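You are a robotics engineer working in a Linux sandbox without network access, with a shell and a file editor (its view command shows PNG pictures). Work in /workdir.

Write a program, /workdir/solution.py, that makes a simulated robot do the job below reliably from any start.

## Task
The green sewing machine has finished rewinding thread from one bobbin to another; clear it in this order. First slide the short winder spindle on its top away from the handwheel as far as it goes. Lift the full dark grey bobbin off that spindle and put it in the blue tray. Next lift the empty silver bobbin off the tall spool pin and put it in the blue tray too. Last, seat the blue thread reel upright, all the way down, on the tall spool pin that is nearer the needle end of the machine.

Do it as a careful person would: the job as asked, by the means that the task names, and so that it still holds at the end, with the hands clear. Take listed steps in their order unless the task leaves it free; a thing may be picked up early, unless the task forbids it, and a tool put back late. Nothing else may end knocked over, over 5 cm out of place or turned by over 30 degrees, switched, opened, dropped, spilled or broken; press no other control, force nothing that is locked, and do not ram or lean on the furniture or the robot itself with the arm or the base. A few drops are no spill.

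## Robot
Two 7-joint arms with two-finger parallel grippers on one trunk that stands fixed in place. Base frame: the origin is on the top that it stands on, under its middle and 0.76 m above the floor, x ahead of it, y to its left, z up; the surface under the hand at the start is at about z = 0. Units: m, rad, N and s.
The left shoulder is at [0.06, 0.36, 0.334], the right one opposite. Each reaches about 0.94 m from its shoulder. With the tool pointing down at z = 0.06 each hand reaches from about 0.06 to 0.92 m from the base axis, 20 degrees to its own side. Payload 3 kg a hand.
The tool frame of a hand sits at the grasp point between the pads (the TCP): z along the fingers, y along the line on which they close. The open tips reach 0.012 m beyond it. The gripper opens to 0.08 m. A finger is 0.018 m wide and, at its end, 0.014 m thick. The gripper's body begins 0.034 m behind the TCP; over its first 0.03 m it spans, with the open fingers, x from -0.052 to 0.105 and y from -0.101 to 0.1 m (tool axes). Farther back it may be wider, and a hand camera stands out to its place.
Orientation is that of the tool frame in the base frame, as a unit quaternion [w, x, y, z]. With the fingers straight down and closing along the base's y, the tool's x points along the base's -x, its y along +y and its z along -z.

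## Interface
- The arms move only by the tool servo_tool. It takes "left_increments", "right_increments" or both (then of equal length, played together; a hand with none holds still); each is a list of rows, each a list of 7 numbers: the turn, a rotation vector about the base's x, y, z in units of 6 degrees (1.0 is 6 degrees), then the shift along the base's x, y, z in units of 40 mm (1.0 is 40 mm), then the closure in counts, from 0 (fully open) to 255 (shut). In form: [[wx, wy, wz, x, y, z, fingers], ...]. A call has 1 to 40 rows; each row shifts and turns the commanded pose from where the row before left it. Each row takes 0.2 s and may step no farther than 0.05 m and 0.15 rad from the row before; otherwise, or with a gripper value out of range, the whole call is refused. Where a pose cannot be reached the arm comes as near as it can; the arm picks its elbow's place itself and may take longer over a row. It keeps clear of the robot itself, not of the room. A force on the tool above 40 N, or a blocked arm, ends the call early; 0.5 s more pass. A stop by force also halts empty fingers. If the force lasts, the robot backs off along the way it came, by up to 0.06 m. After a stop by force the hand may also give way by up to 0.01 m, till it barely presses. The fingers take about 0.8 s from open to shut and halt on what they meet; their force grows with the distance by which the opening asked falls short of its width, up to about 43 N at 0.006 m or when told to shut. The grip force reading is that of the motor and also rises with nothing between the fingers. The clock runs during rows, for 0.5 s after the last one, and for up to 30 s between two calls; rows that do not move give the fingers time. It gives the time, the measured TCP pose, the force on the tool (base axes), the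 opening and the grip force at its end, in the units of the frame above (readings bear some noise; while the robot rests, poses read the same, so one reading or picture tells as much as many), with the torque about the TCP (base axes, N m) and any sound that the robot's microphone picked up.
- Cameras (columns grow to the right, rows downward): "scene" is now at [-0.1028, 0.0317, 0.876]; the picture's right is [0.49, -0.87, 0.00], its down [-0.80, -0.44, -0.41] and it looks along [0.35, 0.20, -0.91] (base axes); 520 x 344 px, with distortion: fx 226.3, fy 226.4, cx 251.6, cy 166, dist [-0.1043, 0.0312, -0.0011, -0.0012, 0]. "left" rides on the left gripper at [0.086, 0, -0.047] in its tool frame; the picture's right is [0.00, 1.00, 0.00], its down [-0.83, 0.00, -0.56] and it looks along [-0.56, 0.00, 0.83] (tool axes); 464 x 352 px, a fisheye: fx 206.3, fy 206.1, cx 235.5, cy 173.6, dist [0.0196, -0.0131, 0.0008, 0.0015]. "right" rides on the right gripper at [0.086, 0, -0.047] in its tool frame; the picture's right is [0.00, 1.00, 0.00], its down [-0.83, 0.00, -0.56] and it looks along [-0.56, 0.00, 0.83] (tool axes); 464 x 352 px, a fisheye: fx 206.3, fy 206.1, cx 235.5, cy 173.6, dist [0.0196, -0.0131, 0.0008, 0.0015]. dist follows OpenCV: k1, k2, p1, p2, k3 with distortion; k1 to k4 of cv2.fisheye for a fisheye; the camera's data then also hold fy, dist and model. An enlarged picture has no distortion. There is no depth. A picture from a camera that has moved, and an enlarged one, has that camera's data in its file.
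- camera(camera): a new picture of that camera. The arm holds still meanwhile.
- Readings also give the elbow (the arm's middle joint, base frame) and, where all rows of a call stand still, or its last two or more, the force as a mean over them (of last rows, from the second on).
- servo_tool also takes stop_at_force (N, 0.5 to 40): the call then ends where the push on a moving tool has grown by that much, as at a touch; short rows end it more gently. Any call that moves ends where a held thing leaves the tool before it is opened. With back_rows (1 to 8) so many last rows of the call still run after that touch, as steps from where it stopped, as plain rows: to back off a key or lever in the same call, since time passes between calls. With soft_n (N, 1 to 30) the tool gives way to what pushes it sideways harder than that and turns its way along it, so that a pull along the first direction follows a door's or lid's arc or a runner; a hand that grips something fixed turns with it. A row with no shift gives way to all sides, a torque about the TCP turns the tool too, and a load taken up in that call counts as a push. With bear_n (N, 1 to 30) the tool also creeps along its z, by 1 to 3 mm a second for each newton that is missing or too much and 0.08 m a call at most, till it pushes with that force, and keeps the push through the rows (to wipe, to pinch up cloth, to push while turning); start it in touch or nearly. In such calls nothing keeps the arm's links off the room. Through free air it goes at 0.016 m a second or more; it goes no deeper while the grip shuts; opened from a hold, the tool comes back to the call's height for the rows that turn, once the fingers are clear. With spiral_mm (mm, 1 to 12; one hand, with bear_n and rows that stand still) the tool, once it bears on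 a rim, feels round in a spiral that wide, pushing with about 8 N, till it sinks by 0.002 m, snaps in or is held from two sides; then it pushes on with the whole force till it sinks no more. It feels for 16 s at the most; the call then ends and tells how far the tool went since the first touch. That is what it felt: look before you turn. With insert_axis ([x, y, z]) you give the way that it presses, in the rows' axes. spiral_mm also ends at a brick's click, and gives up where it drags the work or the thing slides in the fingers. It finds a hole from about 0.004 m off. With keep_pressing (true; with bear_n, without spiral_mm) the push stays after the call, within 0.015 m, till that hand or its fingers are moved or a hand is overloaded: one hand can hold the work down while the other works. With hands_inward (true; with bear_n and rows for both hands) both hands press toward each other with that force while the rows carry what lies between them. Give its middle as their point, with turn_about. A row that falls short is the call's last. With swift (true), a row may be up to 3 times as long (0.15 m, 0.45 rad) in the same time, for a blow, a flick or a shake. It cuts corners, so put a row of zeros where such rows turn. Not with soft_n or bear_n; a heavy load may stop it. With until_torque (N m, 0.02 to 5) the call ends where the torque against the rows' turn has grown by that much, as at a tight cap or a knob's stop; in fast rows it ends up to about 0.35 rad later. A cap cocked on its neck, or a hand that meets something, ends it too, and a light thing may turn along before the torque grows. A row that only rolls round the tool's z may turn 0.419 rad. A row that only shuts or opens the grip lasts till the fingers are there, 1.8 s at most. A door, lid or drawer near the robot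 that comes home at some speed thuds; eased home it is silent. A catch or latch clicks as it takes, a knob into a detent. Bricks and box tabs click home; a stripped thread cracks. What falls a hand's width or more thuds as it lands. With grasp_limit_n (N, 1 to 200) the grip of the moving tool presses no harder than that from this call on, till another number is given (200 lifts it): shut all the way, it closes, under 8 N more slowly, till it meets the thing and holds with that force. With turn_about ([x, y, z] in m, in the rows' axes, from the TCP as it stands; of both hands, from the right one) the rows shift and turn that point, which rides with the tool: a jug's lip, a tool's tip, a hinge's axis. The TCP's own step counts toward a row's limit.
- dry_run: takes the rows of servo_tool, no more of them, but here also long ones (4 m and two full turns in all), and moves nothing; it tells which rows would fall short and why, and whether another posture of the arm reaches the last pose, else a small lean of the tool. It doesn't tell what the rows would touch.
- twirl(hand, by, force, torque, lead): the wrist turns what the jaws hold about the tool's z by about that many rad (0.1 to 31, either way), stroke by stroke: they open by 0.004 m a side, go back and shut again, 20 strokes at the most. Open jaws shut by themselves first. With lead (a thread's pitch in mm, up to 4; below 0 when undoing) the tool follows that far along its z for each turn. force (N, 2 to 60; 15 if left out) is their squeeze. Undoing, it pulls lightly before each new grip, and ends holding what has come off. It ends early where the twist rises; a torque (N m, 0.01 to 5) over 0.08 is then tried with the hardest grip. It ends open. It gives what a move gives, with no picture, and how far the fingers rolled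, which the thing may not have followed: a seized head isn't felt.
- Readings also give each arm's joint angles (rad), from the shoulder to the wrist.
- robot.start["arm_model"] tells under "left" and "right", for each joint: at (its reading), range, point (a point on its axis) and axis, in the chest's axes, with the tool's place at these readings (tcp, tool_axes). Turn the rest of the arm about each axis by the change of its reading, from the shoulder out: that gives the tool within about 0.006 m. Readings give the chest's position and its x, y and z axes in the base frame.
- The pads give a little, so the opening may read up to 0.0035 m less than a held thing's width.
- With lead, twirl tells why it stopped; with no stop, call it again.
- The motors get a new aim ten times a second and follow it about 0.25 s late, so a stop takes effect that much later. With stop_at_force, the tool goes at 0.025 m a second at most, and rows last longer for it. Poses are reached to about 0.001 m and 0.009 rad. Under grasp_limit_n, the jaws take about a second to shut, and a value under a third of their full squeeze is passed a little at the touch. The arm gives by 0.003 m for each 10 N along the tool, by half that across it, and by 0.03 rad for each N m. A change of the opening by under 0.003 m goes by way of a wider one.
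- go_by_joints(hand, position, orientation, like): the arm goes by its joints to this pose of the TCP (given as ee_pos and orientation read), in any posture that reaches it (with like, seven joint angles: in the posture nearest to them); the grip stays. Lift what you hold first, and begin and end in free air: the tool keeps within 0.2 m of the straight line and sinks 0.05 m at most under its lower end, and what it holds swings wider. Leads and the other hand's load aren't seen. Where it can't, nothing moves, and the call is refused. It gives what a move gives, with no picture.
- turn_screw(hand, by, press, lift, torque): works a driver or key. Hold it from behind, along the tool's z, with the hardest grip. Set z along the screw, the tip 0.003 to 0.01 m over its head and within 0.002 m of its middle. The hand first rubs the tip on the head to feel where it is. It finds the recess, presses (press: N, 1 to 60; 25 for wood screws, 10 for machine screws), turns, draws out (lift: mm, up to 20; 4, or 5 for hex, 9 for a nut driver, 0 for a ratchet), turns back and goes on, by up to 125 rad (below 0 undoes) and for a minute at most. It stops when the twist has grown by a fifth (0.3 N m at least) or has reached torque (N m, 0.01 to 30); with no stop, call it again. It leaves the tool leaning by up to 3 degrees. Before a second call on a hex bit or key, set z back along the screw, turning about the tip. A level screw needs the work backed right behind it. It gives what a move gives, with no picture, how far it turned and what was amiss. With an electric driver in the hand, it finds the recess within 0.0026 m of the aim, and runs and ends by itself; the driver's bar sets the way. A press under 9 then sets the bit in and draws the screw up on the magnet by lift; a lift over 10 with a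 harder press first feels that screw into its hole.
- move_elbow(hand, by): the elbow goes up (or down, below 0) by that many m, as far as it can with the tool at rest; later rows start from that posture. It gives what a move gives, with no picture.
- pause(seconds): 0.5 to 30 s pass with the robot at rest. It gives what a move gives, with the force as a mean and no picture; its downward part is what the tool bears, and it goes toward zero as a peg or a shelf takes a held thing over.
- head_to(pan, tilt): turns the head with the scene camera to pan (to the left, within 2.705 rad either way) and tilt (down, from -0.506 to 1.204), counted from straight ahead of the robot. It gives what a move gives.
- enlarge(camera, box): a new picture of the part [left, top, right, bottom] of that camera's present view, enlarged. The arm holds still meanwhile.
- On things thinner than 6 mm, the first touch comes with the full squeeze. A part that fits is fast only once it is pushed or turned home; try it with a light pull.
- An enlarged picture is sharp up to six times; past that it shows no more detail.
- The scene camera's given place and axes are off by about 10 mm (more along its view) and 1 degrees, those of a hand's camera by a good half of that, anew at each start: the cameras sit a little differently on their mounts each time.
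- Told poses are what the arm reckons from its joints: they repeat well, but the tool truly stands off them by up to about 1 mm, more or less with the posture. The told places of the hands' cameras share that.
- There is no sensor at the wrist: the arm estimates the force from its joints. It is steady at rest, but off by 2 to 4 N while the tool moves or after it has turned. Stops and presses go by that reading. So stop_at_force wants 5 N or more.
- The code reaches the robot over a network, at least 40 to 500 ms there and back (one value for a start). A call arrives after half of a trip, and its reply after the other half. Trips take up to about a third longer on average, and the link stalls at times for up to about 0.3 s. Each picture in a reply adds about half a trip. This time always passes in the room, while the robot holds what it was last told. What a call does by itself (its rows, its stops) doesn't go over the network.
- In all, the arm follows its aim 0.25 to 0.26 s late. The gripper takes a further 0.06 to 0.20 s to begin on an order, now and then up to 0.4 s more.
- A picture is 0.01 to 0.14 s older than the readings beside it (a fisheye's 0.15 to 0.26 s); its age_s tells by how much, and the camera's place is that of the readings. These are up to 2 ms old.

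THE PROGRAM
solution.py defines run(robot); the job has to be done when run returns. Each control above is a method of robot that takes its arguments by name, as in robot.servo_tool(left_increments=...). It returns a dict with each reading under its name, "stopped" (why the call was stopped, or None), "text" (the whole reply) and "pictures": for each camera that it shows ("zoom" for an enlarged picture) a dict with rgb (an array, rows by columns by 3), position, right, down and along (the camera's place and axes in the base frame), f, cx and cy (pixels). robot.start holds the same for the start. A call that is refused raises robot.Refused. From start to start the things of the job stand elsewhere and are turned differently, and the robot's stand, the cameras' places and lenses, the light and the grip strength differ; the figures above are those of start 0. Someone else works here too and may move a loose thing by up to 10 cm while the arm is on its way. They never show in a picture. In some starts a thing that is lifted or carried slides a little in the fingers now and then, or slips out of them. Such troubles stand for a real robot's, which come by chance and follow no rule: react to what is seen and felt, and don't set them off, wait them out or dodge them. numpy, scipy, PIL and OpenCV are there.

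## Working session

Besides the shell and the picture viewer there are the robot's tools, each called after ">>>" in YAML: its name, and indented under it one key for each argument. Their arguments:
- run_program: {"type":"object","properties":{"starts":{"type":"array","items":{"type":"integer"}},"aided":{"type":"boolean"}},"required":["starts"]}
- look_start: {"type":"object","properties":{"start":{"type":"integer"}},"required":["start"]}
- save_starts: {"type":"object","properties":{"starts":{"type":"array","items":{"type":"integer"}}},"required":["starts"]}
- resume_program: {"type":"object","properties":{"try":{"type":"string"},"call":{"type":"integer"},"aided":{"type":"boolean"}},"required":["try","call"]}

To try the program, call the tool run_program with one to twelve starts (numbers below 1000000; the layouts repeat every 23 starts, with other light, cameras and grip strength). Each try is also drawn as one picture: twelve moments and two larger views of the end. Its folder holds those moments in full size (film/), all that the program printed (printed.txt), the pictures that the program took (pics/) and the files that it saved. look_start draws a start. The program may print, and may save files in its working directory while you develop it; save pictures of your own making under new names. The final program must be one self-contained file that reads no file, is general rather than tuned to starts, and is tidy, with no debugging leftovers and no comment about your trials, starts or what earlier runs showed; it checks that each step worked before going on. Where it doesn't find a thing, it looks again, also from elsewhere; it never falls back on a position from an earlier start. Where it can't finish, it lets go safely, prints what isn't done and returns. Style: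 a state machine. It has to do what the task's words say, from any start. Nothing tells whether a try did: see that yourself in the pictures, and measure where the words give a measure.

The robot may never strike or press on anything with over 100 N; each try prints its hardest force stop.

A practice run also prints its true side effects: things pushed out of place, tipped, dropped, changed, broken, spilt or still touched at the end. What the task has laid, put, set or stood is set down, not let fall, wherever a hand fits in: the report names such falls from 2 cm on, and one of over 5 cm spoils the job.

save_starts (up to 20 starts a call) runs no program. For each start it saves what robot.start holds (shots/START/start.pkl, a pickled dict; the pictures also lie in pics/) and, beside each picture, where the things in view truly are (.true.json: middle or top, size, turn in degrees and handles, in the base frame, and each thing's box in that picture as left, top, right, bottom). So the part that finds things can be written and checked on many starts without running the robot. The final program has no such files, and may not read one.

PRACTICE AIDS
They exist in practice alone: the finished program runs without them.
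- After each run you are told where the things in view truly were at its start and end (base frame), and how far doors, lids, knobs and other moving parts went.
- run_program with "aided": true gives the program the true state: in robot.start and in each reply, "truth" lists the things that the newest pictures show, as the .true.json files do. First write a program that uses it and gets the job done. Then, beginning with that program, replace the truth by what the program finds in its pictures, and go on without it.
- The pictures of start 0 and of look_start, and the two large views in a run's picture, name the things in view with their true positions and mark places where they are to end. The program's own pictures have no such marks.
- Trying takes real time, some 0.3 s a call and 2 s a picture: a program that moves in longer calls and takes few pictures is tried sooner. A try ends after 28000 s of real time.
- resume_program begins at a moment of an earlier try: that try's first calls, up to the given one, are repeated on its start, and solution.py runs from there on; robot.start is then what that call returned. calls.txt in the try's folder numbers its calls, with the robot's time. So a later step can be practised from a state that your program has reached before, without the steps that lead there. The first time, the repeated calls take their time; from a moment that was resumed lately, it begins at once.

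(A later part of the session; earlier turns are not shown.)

```bash
cd /workdir && cat src/c_robot.py src/b_plan.py
```

```text
# ---------------------------------------------------------------- cameras and arms

class Picture:
    """A picture with the place of its camera; rows of `axes` are its right, its down and its line of sight.
    `hand` is the hand that stands in the way, if any: its position, axes and opening, and whether it holds a thing."""

    def __init__(self, data, position, axes, cast=np.zeros(3), hand=None):
        self.data, self.position, self.axes, self.cast, self.hand = data, position, axes, cast, hand
        self.size = np.array(np.shape(data["rgb"])[1::-1])

    @cached_property
    def tones(self):
        """For each pixel, in logarithms: its brightness, its green over red, and its blue over green."""
        smooth = cv2.GaussianBlur(np.asarray(self.data["rgb"], np.float32), (0, 0), 0.8)
        red, green, blue = np.moveaxis(np.log(smooth + 10), -1, 0)
        return (np.dstack([(red + green + blue) / 3, green - red, blue - green]) - self.cast).astype(np.float32)

    def colour_cast(self):
        """The tint of the bright, nearly grey parts of the picture, which are mostly the robot itself."""
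        tones = self.tones.reshape(-1, 3)
        pale = (tones[:, 0] > np.percentile(tones[:, 0], 60)) & (np.abs(tones[:, 1:]).max(axis=1) < 0.3)
        return np.median(tones[pale], axis=0) * (0, 1, 1) if pale.any() else np.zeros(3)

    def shows(self, points):
        pixels = self.pixels(points)
        shown = ((pixels > 1) & (pixels < self.size - 2)).all(axis=-1)
        if self.hand:
            position, axes, opening, loaded = self.hand
            eye, rays = (self.position - position) @ axes, (points - self.position) @ axes
            for face in (-0.01, 0.01):
                _, y, z = np.moveaxis(eye + rays * (face - eye[0]) / np.minimum(rays[..., :1], -1e-6), -1, 0)
                out = np.abs(y) - opening / 2
                finger = (z < 0.012 + 0.008 * loaded) & (out < 0.016 - 0.6 * np.minimum(z + 0.003, 0.0))
                shown &= ~(finger & (loaded | (out > -0.001))) & (z > -0.034)
        return shown

    def pixels(self, points):
        x, y, z = np.moveaxis((np.asarray(points) - self.position) @ self.axes.T, -1, 0)
        data, off_axis = self.data, np.maximum(np.hypot(x, y), 1e-9)
        if data.get("model") == "fisheye":
            angle = np.arctan2(off_axis, z)
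            scale = angle * np.polyval([*data["dist"][::-1], 1.0], angle ** 2) / off_axis
            x, y = x * scale, y * scale
        else:
            z = np.maximum(z, 0.4 * off_axis)
            x, y = x / z, y / z
            if "dist" in data:
                k1, k2, p1, p2, k3 = data["dist"]
                square = x * x + y * y
                scale = np.polyval([k3, k2, k1, 1.0], square)
                x, y = (x * scale + 2 * p1 * x * y + p2 * (square + 2 * x * x),
                        y * scale + 2 * p2 * x * y + p1 * (square + 2 * y * y))
        return np.stack([data["f"] * x + data["cx"], data.get("fy", data["f"]) * y + data["cy"]], axis=-1)


class Link:
    """The robot, with its newest readings."""

    def __init__(self, robot):
        self.robot, self.readings = robot, dict(robot.start)

    def call(self, name, **arguments):
        try:
            reply = getattr(self.robot, name)(**arguments)
        except self.robot.Refused as refusal:
            raise Refusal(f"{name} was refused: {refusal}") from None
        self.readings.update(reply)
        return reply


class Camera:
    """One camera. `error` is how it sits off its told place: a turn and a shift in its own axes."""

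    def __init__(self, link, name):
        self.link, self.name, self.error = link, name, np.zeros(6)
        self.lens = link.readings["pictures"][name]
        self.cast = Picture(self.lens, *self.told(self.lens)).colour_cast()

    @staticmethod
    def told(data):
        return np.array(data["position"]), np.array([data["right"], data["down"], data["along"]])

    def place(self):
        return self.told(self.lens)

    def corrected(self, position, axes):
        return position + self.error[3:] @ axes, Rotation.from_rotvec(self.error[:3]).as_matrix() @ axes

    def picture(self, data):
        return Picture(data, *self.corrected(*self.told(data)), self.cast)

    def wide(self):
        self.lens = self.link.call("camera", camera=self.name)["pictures"][self.name]
        return self.picture(self.lens)

    def zoom(self, point, span):
        """An enlarged picture that shows what lies within `span` of the point."""
        view = Picture(self.lens, *self.corrected(*self.place()))
        size = view.size
        half = np.clip(view.data["f"] * span / np.linalg.norm(point - view.position), size[0] / 12, size[1] / 2 - 1)
        half = half * size / size[1] if self.name == "scene" else np.array([half, half])
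        middle = np.clip(view.pixels(point), half, size - half)
        box = [int(edge) for edge in np.r_[middle - half, middle + half]]
        return self.picture(self.link.call("enlarge", camera=self.name, box=box)["pictures"]["zoom"])


class HandCamera(Camera):
    def __init__(self, arm):
        super().__init__(arm.link, arm.side)
        position, axes = self.told(self.lens)
        self.arm, self.calibrated = arm, False
        self.mount, self.mount_axes = (position - arm.position) @ arm.axes, axes @ arm.axes

    def place(self):
        return self.arm.position + self.arm.axes @ self.mount, self.mount_axes @ self.arm.axes.T

    def picture(self, data):
        picture, arm = super().picture(data), self.arm
        picture.hand = arm.position, arm.axes, arm.opening, bool(arm.load)
        return picture

    def close_up(self, point, span):
        """An enlarged picture for things that the hand doesn't hide, such as its own fingers and what they hold."""
        picture = self.zoom(point, span)
        picture.hand = None
        return picture


@dataclass
class Load:
    """A thing in the fingers. It can be set down when the hand has this lean; its foot is then `depth` under the TCP,
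    or up to `slack` lower if it has slid. `seatable` marks a grip in which the reel can be put on the pin."""
    name: str
    radius: float
    lean: float
    depth: float
    slack: float = 0.012
    seatable: bool = False

    @property
    def opening(self):
        """How wide the fingers open to take it or let it go."""
        return 2 * self.radius + 0.017

    @property
    def balls(self):
        down = -UP @ attitude(0, self.lean)
        return np.array([(*(drop * down), self.radius + 0.003)
                         for drop in np.linspace(0, self.depth + self.slack / 2 - self.radius, 3)])


class Arm:
    """An arm with its hand. `load` is what the fingers carry, if anything."""

    def __init__(self, link, side):
        self.link, self.side, self.closure, self.load = link, side, 0, None
        self.chain = Chain(link.readings, side)
        self.camera = HandCamera(self)

    def reading(self, name):
        return np.array(self.link.readings[f"{self.side}_{name}"])

    @property
    def position(self):
        return self.reading("ee_pos")

    @property
    def axes(self):
        return Rotation.from_quat(np.roll(self.reading("orientation"), -1)).as_matrix()

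    @property
    def joints(self):
        return self.reading("joint angles")

    @property
    def opening(self):
        return float(self.reading("gripper_width"))

    @property
    def riding(self):
        """Balls that cover the fingers and their load, in the tool frame."""
        return np.vstack([finger_balls(self.opening), *([self.load.balls] if self.load else [])])

    def increments(self, rows):
        return {f"{self.side}_increments": [[*map(float, np.degrees(row[:3]) / 6), *map(float, row[3:] / 0.04),
                                             self.closure] for row in rows]}

    def can_shift(self, way):
        reply = self.link.call("dry_run", **self.increments([np.r_[0, 0, 0, way / 16]] * 16))
        return "fall short" not in reply["text"]

    def servo(self, rows, **options):
        """Plays rows of a turn and a shift. Tells whether a touch ended them early."""
        reply = self.link.call("servo_tool", **self.increments(rows), **options)
        self.check_load()
        if any("out of reach" in key for key in reply):
            raise Setback(f"the {self.side} hand fell short of its aim")
        return bool(reply["stopped"])

    def check_load(self):
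        if self.load and self.opening < 0.007:
            load, self.load = self.load, None
            raise Setback(f"the {load.name} is no longer between the fingers")

    def shift(self, way, step=0.02, turn=np.zeros(3), **options):
        count = int(np.clip(np.ceil(max(np.linalg.norm(way) / step, np.linalg.norm(turn) / 0.08)), 1, 39))
        return self.servo([np.r_[turn, way] / count] * count + [np.zeros(6)], **options)

    def move(self, position, axes, step=0.02, **options):
        return self.shift(position - self.position, step, Rotation.from_matrix(axes @ self.axes.T).as_rotvec(),
                          **options)

    def glide(self, position, axes, step=0.02, **options):
        """A straight move through what should be free air."""
        if self.move(position, axes, step, **options):
            raise Setback(f"the {self.side} hand met something on its way")

    def open(self, width):
        self.load, self.closure = None, int(round(255 * (1 - width / 0.08)))
        self.servo([np.zeros(6)])

    def grip(self, radius):
        """Shuts the fingers. Tells whether they hold a thing of that radius."""
        self.closure = 255
        self.servo([np.zeros(6)], grasp_limit_n=GRIP_N)
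        return -0.0052 < self.opening - 2 * radius < 0.0025

    def lift(self, load, height):
        self.load = load
        if self.shift(height * UP, 0.005, stop_at_force=15):
            self.load = None
            raise Setback(f"the {load.name} does not come free")

    def set_down(self, reach, opening):
        """Lowers the load till it stands at the reach's place, lets go and rises."""
        self.glide(reach.place + (self.load.slack + 0.013) * UP, reach.axes, 0.01)
        for _ in range(3):
            self.shift((reach.place[2] - 0.009 - self.position[2]) * UP, 0.002, stop_at_force=6)
            if self.position[2] < reach.place[2] + 0.004:
                break
        if self.position[2] > reach.place[2] + self.load.slack:
            raise Setback(f"the {self.load.name} met something above its place")
        self.open(opening)
        self.shift(0.07 * UP, 0.01)

    def travel(self, goal):
        """A straight move of the joints toward the goal, as far as the tool's path is nearly straight too.
        Where that is refused, the servo covers a short piece of the way. Tells whether the goal was reached."""
        postures = np.linspace(self.joints, goal, 17)
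        places, axes = self.chain.tool_pose(postures)
        ends = [end for end in range(1, 17) if rod_distance(places[:end], places[0], places[end] + 1e-6).max() < 0.04]
        # With the upper arm upright the first and third joints share an axis, and a pose doesn't fix their angles.
        end = max(ends, key=lambda end: (end == 16 or abs(postures[end, 1]) > 0.12, end))
        try:
            reply = self.link.call("go_by_joints", hand=self.side, position=places[end].tolist(),
                                   orientation=np.roll(Rotation.from_matrix(axes[end]).as_quat(), 1).tolist(),
                                   like=postures[end].tolist())
        except Refusal:
            end = max(1, min(end, int(16 * 0.35 / np.abs(goal - self.joints).max())))
            self.glide(places[end], axes[end])
        else:
            self.check_load()
            if reply["stopped"]:
                raise Setback(f"the {self.side} arm was stopped: {reply['stopped']}")
        return end == 16


# ---------------------------------------------------------------- the robot's shape, and ways round the things

# Balls that cover the right arm's links: link, place from the shoulder at zero joint angles, radius.
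LINK_BALLS = np.array([
    (1, 0, -.075, 0, .058), (1, 0, -.03, 0, .058), (1, 0, -.03, -.07, .06), (1, 0, 0, -.12, .06),
    (1, 0, 0, -.17, .06), (2, 0, .03, 0, .058), (2, 0, .075, 0, .058), (2, 0, .04, .07, .06), (2, 0, 0, .12, .06),
    (2, 0, 0, .17, .06), (3, 0, 0, .216, .06), (3, .02, .01, .256, .06), (3, .0825, .06, .316, .055),
    (3, .0825, .02, .316, .055), (4, .0825, -.02, .316, .055), (4, .0825, -.06, .316, .055),
    (4, .01, -.01, .376, .058), (4, 0, 0, .411, .058), (5, 0, 0, .48, .058), (5, 0, .04, .52, .045),
    (5, 0, .075, .56, .036), (5, 0, .085, .6, .036), (5, 0, .09, .645, .042), (5, 0, .08, .7, .054),
    (5, 0, .04, .7, .052), (6, 0, -.005, .7, .052), (6, -.045, 0, .69, .052), (6, -.088, 0, .665, .048),
    (6, -.088, 0, .71, .048), (6, -.088, 0, .745, .047), (7, -.088, 0, .775, .047)])
# Balls that cover the hand without its fingers, in the tool frame: body, wrist, cable, camera, rear box.
HAND_BALLS = np.array(
    [(0, y, -.052, .018) for y in np.linspace(-.084, .084, 9)]
    + [(0, y, -.088, .023) for y in np.linspace(-.08, .08, 7)]
    + [(0, side * .066, -.126, .025) for side in (-1, 1)] + [(0, side * .09, -.115, .015) for side in (-1, 1)]
    + [(0, 0, -.105, .034), (.093, 0, -.058, .02), (.065, 0, -.08, .012)]
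    + [(-.04, y, z, .017) for y in (-.01, .01) for z in (-.065, -.087)])
# Space left to the other things on the table (machine frame), and to all things until the machine is found.
CLUTTER_BOXES = [((-0.27, -1.2, 0.0), (0.5, -0.68, 0.2)), ((0.16, -0.68, 0.0), (0.5, -0.29, 0.14)),
                 ((0.02, 0.22, 0.0), (0.5, 1.0, 0.11)), ((-0.5, 0.4, 0.0), (0.02, 1.0, 0.1)),
                 ((-0.25, -0.74, 0.0), (0.07, -0.45, 0.012))]
UNSEEN_BOX = ((0.2, -1.0, 0.0), (1.0, 1.0, 0.37))
JOINT_MARGIN = 0.1
ROOMY = 0.025
LEAST_ROOM = 0.002
SNUG_ROOM = -0.004  # within what the balls and boxes stand out from the real shapes
JOINT_MOVE_GAPS = np.array([0.03, 0.03, 0.015])


def length(vectors):
    return np.sqrt(np.einsum("...i,...i", vectors, vectors))


def box_distance(points, low, high):
    return length(points - np.clip(points, low, high))


def rod_distance(points, start, end):
    span = np.subtract(end, start)
    along = np.clip((points - start) @ span / (span @ span), 0.0, 1.0)
    return length(points - start - along[..., None] * span)


def balls_distance(points, centres, radii):
    return (cdist(points.reshape(-1, 3), centres) - radii).min(axis=1).reshape(points.shape[:-1])


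class Chain:
    """Kinematics of one arm. Every method takes a batch of postures."""

    def __init__(self, start, side):
        model = start["arm_model"][side]
        chest, axes = np.array(start["chest position"]), np.array(start["chest axes"])
        self.rest = np.array(model["at"])
        self.low, self.high = np.array(model["range"]).T
        self.points = np.array(model["point"]) @ axes + chest
        self.axes = unit(np.array(model["axis"]) @ axes)
        self.tcp = np.array(model["tcp"]) @ axes + chest
        self.tool = Rotation.from_matrix((np.array(model["tool_axes"]) @ axes).T).as_matrix()
        self.shoulder = self.points[0]
        self.crosses = np.cross(np.eye(3), self.axes[:, None, :])
        self.ball_link = LINK_BALLS[:, 0].astype(int) - 1
        upright = LINK_BALLS[:, 1:4] * (1, -1 if side == "left" else 1, 1) + self.shoulder
        turns, shifts = self.links(np.zeros((1, 7)))
        self.ball_rest = np.einsum("kji,kj->ki", turns[0, self.ball_link], upright - shifts[0, self.ball_link])

    def links(self, q):
        """How far each link has turned and shifted from where the model has it."""
        turns, shifts = np.empty((len(q), 7, 3, 3)), np.empty((len(q), 7, 3))
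        turn, shift = np.eye(3)[None], np.zeros((1, 3))
        for i, cross in enumerate(self.crosses):
            angle = (q[:, i] - self.rest[i])[:, None, None]
            joint = np.eye(3) + np.sin(angle) * cross + (1 - np.cos(angle)) * (cross @ cross)
            shift = shift + (turn @ (self.points[i] - joint @ self.points[i])[..., None])[..., 0]
            turn = turn @ joint
            turns[:, i], shifts[:, i] = turn, shift
        return turns, shifts

    def tool_pose(self, q):
        turns, shifts = self.links(q)
        return turns[:, 6] @ self.tcp + shifts[:, 6], turns[:, 6] @ self.tool

    def solve(self, q, position, axes, steps, bounded=False):
        """Least-norm steps toward a tool pose, as the servo takes them. Gives the postures and which arrived."""
        for step in range(steps + 1):
            turns, shifts = self.links(q)
            tcp = turns[:, 6] @ self.tcp + shifts[:, 6]
            twist = Rotation.from_matrix(axes @ np.swapaxes(turns[:, 6] @ self.tool, 1, 2)).as_rotvec()
            error = np.hstack([position - tcp, twist])
            if step == steps:
                break
            joint_axes = (turns @ self.axes[..., None])[..., 0]
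            joint_points = (turns @ self.points[..., None])[..., 0] + shifts
            jacobian = np.concatenate([np.cross(joint_axes, tcp[:, None] - joint_points), joint_axes], axis=2)
            pull = np.linalg.solve(np.swapaxes(jacobian, 1, 2) @ jacobian + 1e-4 * np.eye(6), error[..., None])
            q = q + np.clip((jacobian @ pull)[..., 0], -0.5, 0.5)
            if bounded:
                q = np.clip(q, self.low + JOINT_MARGIN, self.high - JOINT_MARGIN)
        return q, np.abs(error * (1, 1, 1, 0.2, 0.2, 0.2)).max(axis=1) < 0.001

    def slack(self, q):
        return np.minimum(q - self.low, self.high - q).min(axis=1)

    def balls(self, q, tool_balls):
        """Centres and radii of the balls of the links, followed by those that ride with the tool."""
        turns, shifts = self.links(q)
        links = (turns[:, self.ball_link] @ self.ball_rest[..., None])[..., 0] + shifts[:, self.ball_link]
        tcp = turns[:, 6] @ self.tcp + shifts[:, 6]
        riding = tool_balls[:, :3] @ np.swapaxes(turns[:, 6] @ self.tool, 1, 2) + tcp[:, None]
        return np.concatenate([links, riding], axis=1), np.r_[LINK_BALLS[:, 4], tool_balls[:, 3]]


def finger_balls(opening, shortened=0.0):
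    return np.array([(0, side * (opening / 2 + out), z - shortened, radius) for side in (-1, 1)
                     for out, z, radius in ((0.007, 0.003, 0.012), (0.01, -0.01, 0.012), (0.017, -0.025, 0.014))])


@dataclass
class Reach:
    """A way to work at a place: the hand's attitude there, the posture above it, and the room on the way down."""
    place: np.ndarray
    yaw: float
    lean: float
    rise: float
    entry: np.ndarray
    room: float

    @property
    def axes(self):
        return attitude(self.yaw, self.lean)


def choices(places, yaws, leans):
    """Every combination of a TCP place, a yaw and a lean, as rows of five numbers."""
    return np.array([(*place, yaw, lean) for place in np.atleast_2d(places) for yaw in yaws for lean in leans])


class Planner:
    """Finds postures and joint paths for one arm that keep clear of the robot and of the things known."""

    def __init__(self, chain, tool_balls, other_chain, other_balls, machine, tray, reel):
        self.chain, self.tool_balls = chain, np.vstack([HAND_BALLS, tool_balls])
        self.feet = [at_height(c.shoulder, 0.0) for c in (chain, other_chain)]
        self.other_balls, self.machine, self.tray, self.reel = other_balls, machine, tray, reel
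        self.random = np.random.default_rng()

    def gaps(self, q):
        """For each posture, the room left by the table, by the things on it, and by the robot itself.
        The last is also negative near a joint's end."""
        centres, radii = self.chain.balls(q, self.tool_balls)
        elbow, wrist = np.searchsorted(self.chain.ball_link, (2, 4))
        points, sizes = centres[:, elbow:], radii[elbow:]
        own_shoulder = np.min([length(centres[:, wrist:] - centres[:, i, None]) - radii[i] - 0.005
                               for i in range(elbow)], axis=0)
        robot = [box_distance(points, (-0.14, -0.035, 0.06), (0.072, 0.035, 0.115)),
                 rod_distance(points, (0, 0, 0), (0, 0, 0.03)) - 0.056,
                 rod_distance(points, (0.005, 0, 0.11), (-0.135, 0, 0.87)) - 0.026,
                 length(points - (-0.12, 0, 0.9)) - 0.11,
                 balls_distance(points, *self.other_balls) - 0.018]
        for foot in self.feet:
            robot.append(box_distance(points - foot, (-0.155, -0.096, 0.0), (0.03, 0.096, 0.022)))
            robot.append(box_distance(points - foot, (-0.135, -0.072, 0.0), (0.0, 0.072, 0.1)))
            robot.append(rod_distance(points - foot, (0, 0, -0.05), (0, 0, 0.17)) - 0.093)
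        if self.machine:
            local = self.machine.inward(points)
            things = [box_distance(local, low, high) for low, high in MACHINE_BOXES + CLUTTER_BOXES]
            things += [rod_distance(local, pin, pin + PIN_TOP_Z * UP) for pin in (NEEDLE_PIN, WHEEL_PIN)]
        else:
            things = [box_distance(points, *UNSEEN_BOX)]
        if self.tray:
            things.append(box_distance(self.tray.inward(points), *TRAY_BOX))
        if self.reel:
            ends = [self.reel.middle + side * (REEL_HEIGHT / 2 - 0.008) * self.reel.axis for side in (-1, 1)]
            things.append(rod_distance(points, *ends) - REEL_RADIUS - 0.003)
        return np.c_[2 * (points[..., 2] - sizes).min(axis=1) - 0.02,
                     (np.min(things, axis=0) - sizes).min(axis=1),
                     np.min([(np.min(robot, axis=0) - sizes).min(axis=1),
                             (own_shoulder - radii[wrist:]).min(axis=1),
                             0.2 * (self.chain.slack(q) - JOINT_MARGIN / 2)], axis=0)]

    def follow(self, q, position, axes, way):
        """The postures in which a straight servo move by `way` ends, and the least gaps along it."""
        gaps = self.gaps(q)
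        steps = max(1, int(np.ceil(np.linalg.norm(way) / 0.02)))
        for share in np.linspace(0, 1, steps + 1)[1:]:
            q, arrived = self.chain.solve(q, position + share * way, axes, 2)
            gaps = np.minimum(gaps, np.where(arrived[:, None], self.gaps(q), -1.0))
        return q, gaps

    def reaches(self, now, options, rise, bonus=0.0, play=0.0, least_room=LEAST_ROOM):
        """Ways to come straight down by `rise` to one of the options (see choices), the best first.
        Random postures are tried, and the best of them varied, in yaw and lean too by about `play`."""
        chain, random = self.chain, self.random
        count = int(np.clip(8 * len(options), 200, 1800))
        tried = np.c_[options, np.broadcast_to(bonus, len(options))][random.integers(len(options), size=count)]
        q = random.uniform((-0.6, -0.7, -1.0, 1.4, -2.4, 0.2, -3.3), (2.0, 0.9, 1.2, 2.8, 2.4, 2.2, 1.8), (count, 7))
        q[::3, :6] = now[:6]
        kept = np.empty((0, 22))
        for search in range(8 if play else 5):
            places, axes = tried[:, :3], attitude(tried[:, 3], tried[:, 4])
            q, good = chain.solve(q, places, axes, 14 if search == 0 else 6, bounded=True)
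            good &= (self.gaps(q).min(axis=1) > -0.015) & (q[:, 1] > -1.0) & (np.abs(q[:, 2]) < 1.6)
            if good.any():
                entry, gaps = self.follow(q[good], places[good], axes[good], rise * UP)
                room = gaps.min(axis=1)
                merit = (np.minimum(room, ROOMY) + 0.5 * np.minimum(gaps[:, 1], ROOMY) + tried[good, 5]
                         + 0.01 * np.minimum(chain.slack(q[good]), 0.5) - 0.003 * length(entry - now))
                kept = np.vstack([kept, np.c_[merit, room, tried[good], q[good], entry]])
                kept = kept[np.argsort(-kept[:, 0])]
                _, firsts = np.unique(np.round(kept[:, 8:15] / 0.3), axis=0, return_index=True)
                kept = kept[np.sort(firsts)[:60]]
            if not len(kept):
                return []
            parents = kept[(len(kept) * random.random(count // 5) ** 2).astype(int)]
            tried, q = parents[:, 2:8], parents[:, 8:15] + random.normal(0, 0.25, (len(parents), 7))
            tried[:, 3:5] += random.normal(0, play, (len(parents), 2))
            tried[:, 4] = np.clip(tried[:, 4], options[:, 4].min(), options[:, 4].max())
        return [Reach(row[2:5], row[5], row[6], rise, row[15:], row[1]) for row in kept if row[1] >= least_room]

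    def way_up(self, q):
        """How far the hand should rise from this posture to have room for a joint move, and the posture there."""
        def worth(gaps):
            return np.minimum(gaps, JOINT_MOVE_GAPS + 0.003).sum()

        position, axes = self.chain.tool_pose(q[None])
        gaps = self.gaps(q[None])[0]
        best, least = (worth(gaps), 0.0, q), np.minimum(gaps, 0.008) - 0.004
        for height in np.arange(0.02, 0.29, 0.02):
            (q,), arrived = self.chain.solve(q[None], position + height * UP, axes, 3)
            gaps = self.gaps(q[None])[0]
            if not arrived[0] or (gaps < least).any():
                break
            if worth(gaps) > best[0] + 0.002:
                best = worth(gaps), height, q
        return best[1:]

    def free(self, start, end, margin):
        shares = np.linspace(0, 1, 2 + int(np.abs(end - start).max() / 0.02))[1:, None]
        return (self.gaps(start + shares * (end - start)) >= margin).all()

    def margin(self, start, goal):
        return np.minimum(JOINT_MOVE_GAPS, self.gaps(np.array([start, goal])).min(axis=0) - 0.003)

    def path(self, start, goal):
        """Postures from start to goal, joined by straight joint moves that keep clear; None if none is found."""
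        margin = self.margin(start, goal)
        if self.free(start, goal, margin):
            return [goal]
        trees = [[(start, None)], [(goal, None)]]
        low = np.maximum(np.minimum(start, goal) - 0.9, self.chain.low + JOINT_MARGIN)
        high = np.minimum(np.maximum(start, goal) + 0.9, self.chain.high - JOINT_MARGIN)
        for attempt in range(700):
            growing, other = trees[attempt % 2], trees[1 - attempt % 2]
            tip = self.grow(growing, self.random.uniform(low, high), margin, 1)
            met = tip and self.grow(other, tip[0], margin, 20)
            if met and np.allclose(met[0], tip[0]):
                halves = [[], []]
                for half, node in zip(halves, (met, tip) if attempt % 2 else (tip, met)):
                    while node:
                        half.append(node[0])
                        node = node[1]
                return self.shorten(halves[0][::-1] + halves[1][1:], margin)[1:]
        return None

    def grow(self, tree, target, margin, steps):
        node = tree[np.argmin(np.linalg.norm([q for q, _ in tree] - target, axis=1))]
        newest = None
        for _ in range(steps):
            distance = np.linalg.norm(target - node[0])
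            q = node[0] + (target - node[0]) * min(1.0, 0.35 / max(distance, 1e-9))
            if not self.free(node[0], q, margin):
                break
            newest = node = (q, node)
            tree.append(node)
            if distance <= 0.35:
                break
        return newest

    def shorten(self, path, margin):
        """Drops the corners that aren't needed and pulls the rest toward the straight way."""
        for _ in range(6):
            i = 0
            while i < len(path) - 2:
                j = next(j for j in range(len(path) - 1, i, -1) if j == i + 1 or self.free(path[i], path[j], margin))
                path = path[:i + 1] + path[j:]
                i += 1
            for i in range(1, len(path) - 1):
                for joints in list(np.eye(7)) + [np.ones(7)]:
                    q = path[i] + 0.4 * joints * ((path[i - 1] + path[i + 1]) / 2 - path[i])
                    if self.free(path[i - 1], q, margin) and self.free(q, path[i + 1], margin):
                        path[i] = q
        return path
```

```bash
cd /workdir && sed -n 228,395p src/e_job.py
```

```text
        self.get_clear()
        if self.carrier:
            self.put_on_table(self.carrier, self.free_spots(self.carrier.load.depth))
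        self.withdraw()

    # ------------------------------------------------------------ looking

    def calibrate(self, arm):
        """Finds how the hand's camera really sits, from a picture of the fingers."""
        camera = arm.camera
        for opening in (0.03, 0.04, 0.02):
            if not camera.calibrated:
                arm.open(opening)
                picture = camera.close_up(arm.position, opening / 2 + 0.03)
                error = mount_error(picture, arm.position, arm.axes, arm.opening)
                if error is not None:
                    camera.error, camera.calibrated = error, True
        if not camera.calibrated:
            raise Setback(f"the {arm.side} camera can't make out the fingers")

    def table_views(self):
        """Views of the table, the head's first and then the left hand's from several places. A view is a camera,
        its picture, and the middle and radius of the ground to be searched in it."""
        yield self.scene, self.scene.zoom(TABLE_MIDDLE, TABLE_RADIUS - 0.1), TABLE_MIDDLE, TABLE_RADIUS
        yield self.scene, self.scene.wide(), TABLE_MIDDLE, TABLE_RADIUS
        for place in VANTAGES:
            if self.hover(self.left, choices(place, np.arange(-120, 31, 30), [OVERHEAD_LEAN])):
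                yield self.left.camera, self.left.camera.wide(), at_height(place, 0.0), TABLE_RADIUS - 0.1

    def spot_reel(self, camera, picture, middle, radius):
        """Looks closely at each place of a view that may be the reel. Reels among the other things don't count."""
        for place in reel_candidates(picture, middle, radius):
            if all(box_distance(self.machine.inward(place), *box) > 0 for box in CLUTTER_BOXES):
                reel = find_reel(camera.zoom(place + 0.01 * UP, 0.055), place, 0.02)
                if reel:
                    return reel
        return None

    def look_for_machine(self):
        arm = self.left
        self.link.call("head_to", pan=0.3, tilt=1.2)
        for camera in (self.scene, arm.camera, self.right.camera):
            middle = find_machine(camera.wide())
            if middle is not None:
                break
        else:
            raise Setback("the machine is not to be seen")
        yaw = 0.0
        for height in (0.46, 0.44, 0.5):
            place = Frame(*middle[:2], yaw).outward((0.045, 0.0, height))
            if not self.hover(arm, choices(place, [yaw], [OVERHEAD_LEAN])):
                continue
            self.calibrate(arm)
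            machine = find_deck(arm.camera.wide(), middle)
            if machine:
                self.machine, middle, yaw = machine, machine.outward(DECK_MIDDLE), machine.yaw
                if abs(machine.inward(arm.camera.place()[0])[0] - DECK_MIDDLE[0]) < 0.02:
                    return
        raise Setback("the machine's top is not made out")

    def survey(self):
        """Finds the machine, the tray and the reel, or sees that they are still in their places."""
        self.go_home(self.right, self.left)
        self.look_for_machine()
        if self.to_do == [REEL] and not self.carrier and self.reel_height() is not None:
            return self.press_reel_home
        self.go_home(self.left)
        for view in self.table_views():
            tray = find_tray(*view[1:])
            if tray:
                self.tray, self.tray_seen_by = tray, view[0]
                if not (self.carrier and self.carrier.load.name == REEL):
                    self.reel = self.spot_reel(*view) or self.reel
                if self.tray_stock is None:
                    self.look_into_tray(self.left)
                return self.next_step
        raise Setback("the tray is not to be seen")

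    # ------------------------------------------------------------ the bobbins

    def grip_bobbin(self, arm, reach, foot, radius):
        """From above the reach's place, looks for the bobbin and grips it. Gives its foot, or None without a grip."""
        def look_from(offset, radius):
            arm.glide(foot + BOBBIN_GRIP_Z * UP + offset, reach.axes, 0.005, stop_at_force=12)
            return find_bobbin(arm.camera.zoom(foot + BOBBIN_HEIGHT * UP, radius + 0.022), foot, radius)

        arm.open(BOBBIN_OPENING)
        looks = (look_from((aside, aside, reach.rise), radius) for aside in (0.0, 0.025, -0.025))
        foot = next((seen for seen in looks if seen is not None), None)
        if foot is None:
            return None
        arm.glide(foot + (BOBBIN_GRIP_Z + reach.rise) * UP, reach.axes)
        closer = look_from(0.02 * UP, 0.006)
        foot = foot if closer is None else closer
        arm.glide(foot + (BOBBIN_GRIP_Z + 0.02) * UP, reach.axes)
        arm.move(foot + BOBBIN_GRIP_Z * UP, reach.axes, 0.005, stop_at_force=10)
        if arm.position[2] < foot[2] + BOBBIN_GRIP_Z + 0.005 and arm.grip(BOBBIN_RADIUS):
            return foot
        self.get_clear()
        return None

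    def grip_seated_bobbin(self, name):
        seat, yaw = BOBBIN_SEATS[name]
        reach = self.over_machine(seat + BOBBIN_GRIP_Z * UP, yaw, BOBBIN_LEAN, BOBBIN_LIFT)
        return self.grip_bobbin(self.left, reach, self.machine.outward(seat), 0.012)

    def slide_winder(self):
        """Slides the spindle by the bobbin on it till it stops, and sees that it is at the end of its slot."""
        arm, away = self.left, self.machine.axes[:, 1]
        foot = self.grip_seated_bobbin(FULL_BOBBIN)
        if foot is None:
            raise Setback("no bobbin is gripped on the winder")
        for force in (7, 10, 14):
            start = arm.position
            stopped = arm.shift((WINDER_TRAVEL + 0.008) * away, 0.0015, stop_at_force=force)
            foot = foot + at_height(arm.position - start, 0.0)
            picture = arm.camera.close_up((self.machine.outward(WHEEL_PIN + SEAT_Z * UP) + foot) / 2, 0.045)
            bobbin, felt = find_bobbin(picture, foot, 0.005), find_felt(picture, self.machine.outward(WHEEL_PIN))
            if bobbin is None or felt is None:
                bobbin, felt = foot, self.machine.outward(WHEEL_PIN)
            if stopped and (bobbin - felt) @ away + (WHEEL_PIN - WINDER_ENGAGED)[1] > WINDER_TRAVEL - 0.002:
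                self.step_done()
                return self.lift_bobbin
        raise Setback("the winder spindle is short of its stop")

    def take_bobbin(self):
        name = self.to_do[0]
        if self.grip_seated_bobbin(name) is not None:
            return self.lift_bobbin
        if name == self.last_lifted:
            return self.search_bobbin
        raise Setback(f"the {name} is not gripped on its seat")

    def lift_bobbin(self):
        self.last_lifted = self.to_do[0]
        self.left.lift(Load(self.to_do[0], BOBBIN_RADIUS, BOBBIN_LEAN, BOBBIN_GRIP_Z), BOBBIN_LIFT)
        return self.stow_bobbin

    def spot_bobbin(self, camera, picture, middle, radius):
        """Looks closely at each place of a view that may be a bobbin, but for the tray and later steps' seats."""
        later = [BOBBIN_SEATS[name][0] for name in self.to_do[1:] if name in BOBBIN_SEATS]
        for place in bobbin_candidates(picture, middle, radius):
            if (box_distance(self.tray.inward(place), *TRAY_BOX) > 0
                    and all(np.linalg.norm(self.machine.inward(place) - seat) > BOBBIN_RADIUS for seat in later)):
                close = camera.zoom(place + BOBBIN_HEIGHT * UP, 0.03)
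                foot = find_bobbin(close, place, 0.006)
                if foot is not None and shows_windows(close, foot):
                    return foot
        return None

    def bobbin_views(self):
        """Views of where a dropped bobbin may lie: on the pin's tip, on the deck, on the table."""
        self.look_for_machine()
        picture = self.left.camera.wide()
        yield self.left.camera, picture, self.machine.outward(NEEDLE_PIN + (PIN_TOP_Z - 0.003) * UP), 0.008
        yield self.left.camera, picture, self.machine.outward(DECK_MIDDLE), 0.2
        self.go_home(self.left)
        yield from self.table_views()

    def search_bobbin(self):
        """Looks for a bobbin that is no longer on its seat."""
        if self.tray_has_gained(self.left):
            return self.step_done()
        for view in self.bobbin_views():
            self.stray = self.spot_bobbin(*view)
            if self.stray is not None:
                return self.retrieve_bobbin
        return self.skip_step(f"the {self.to_do[0]} is not to be seen")
```

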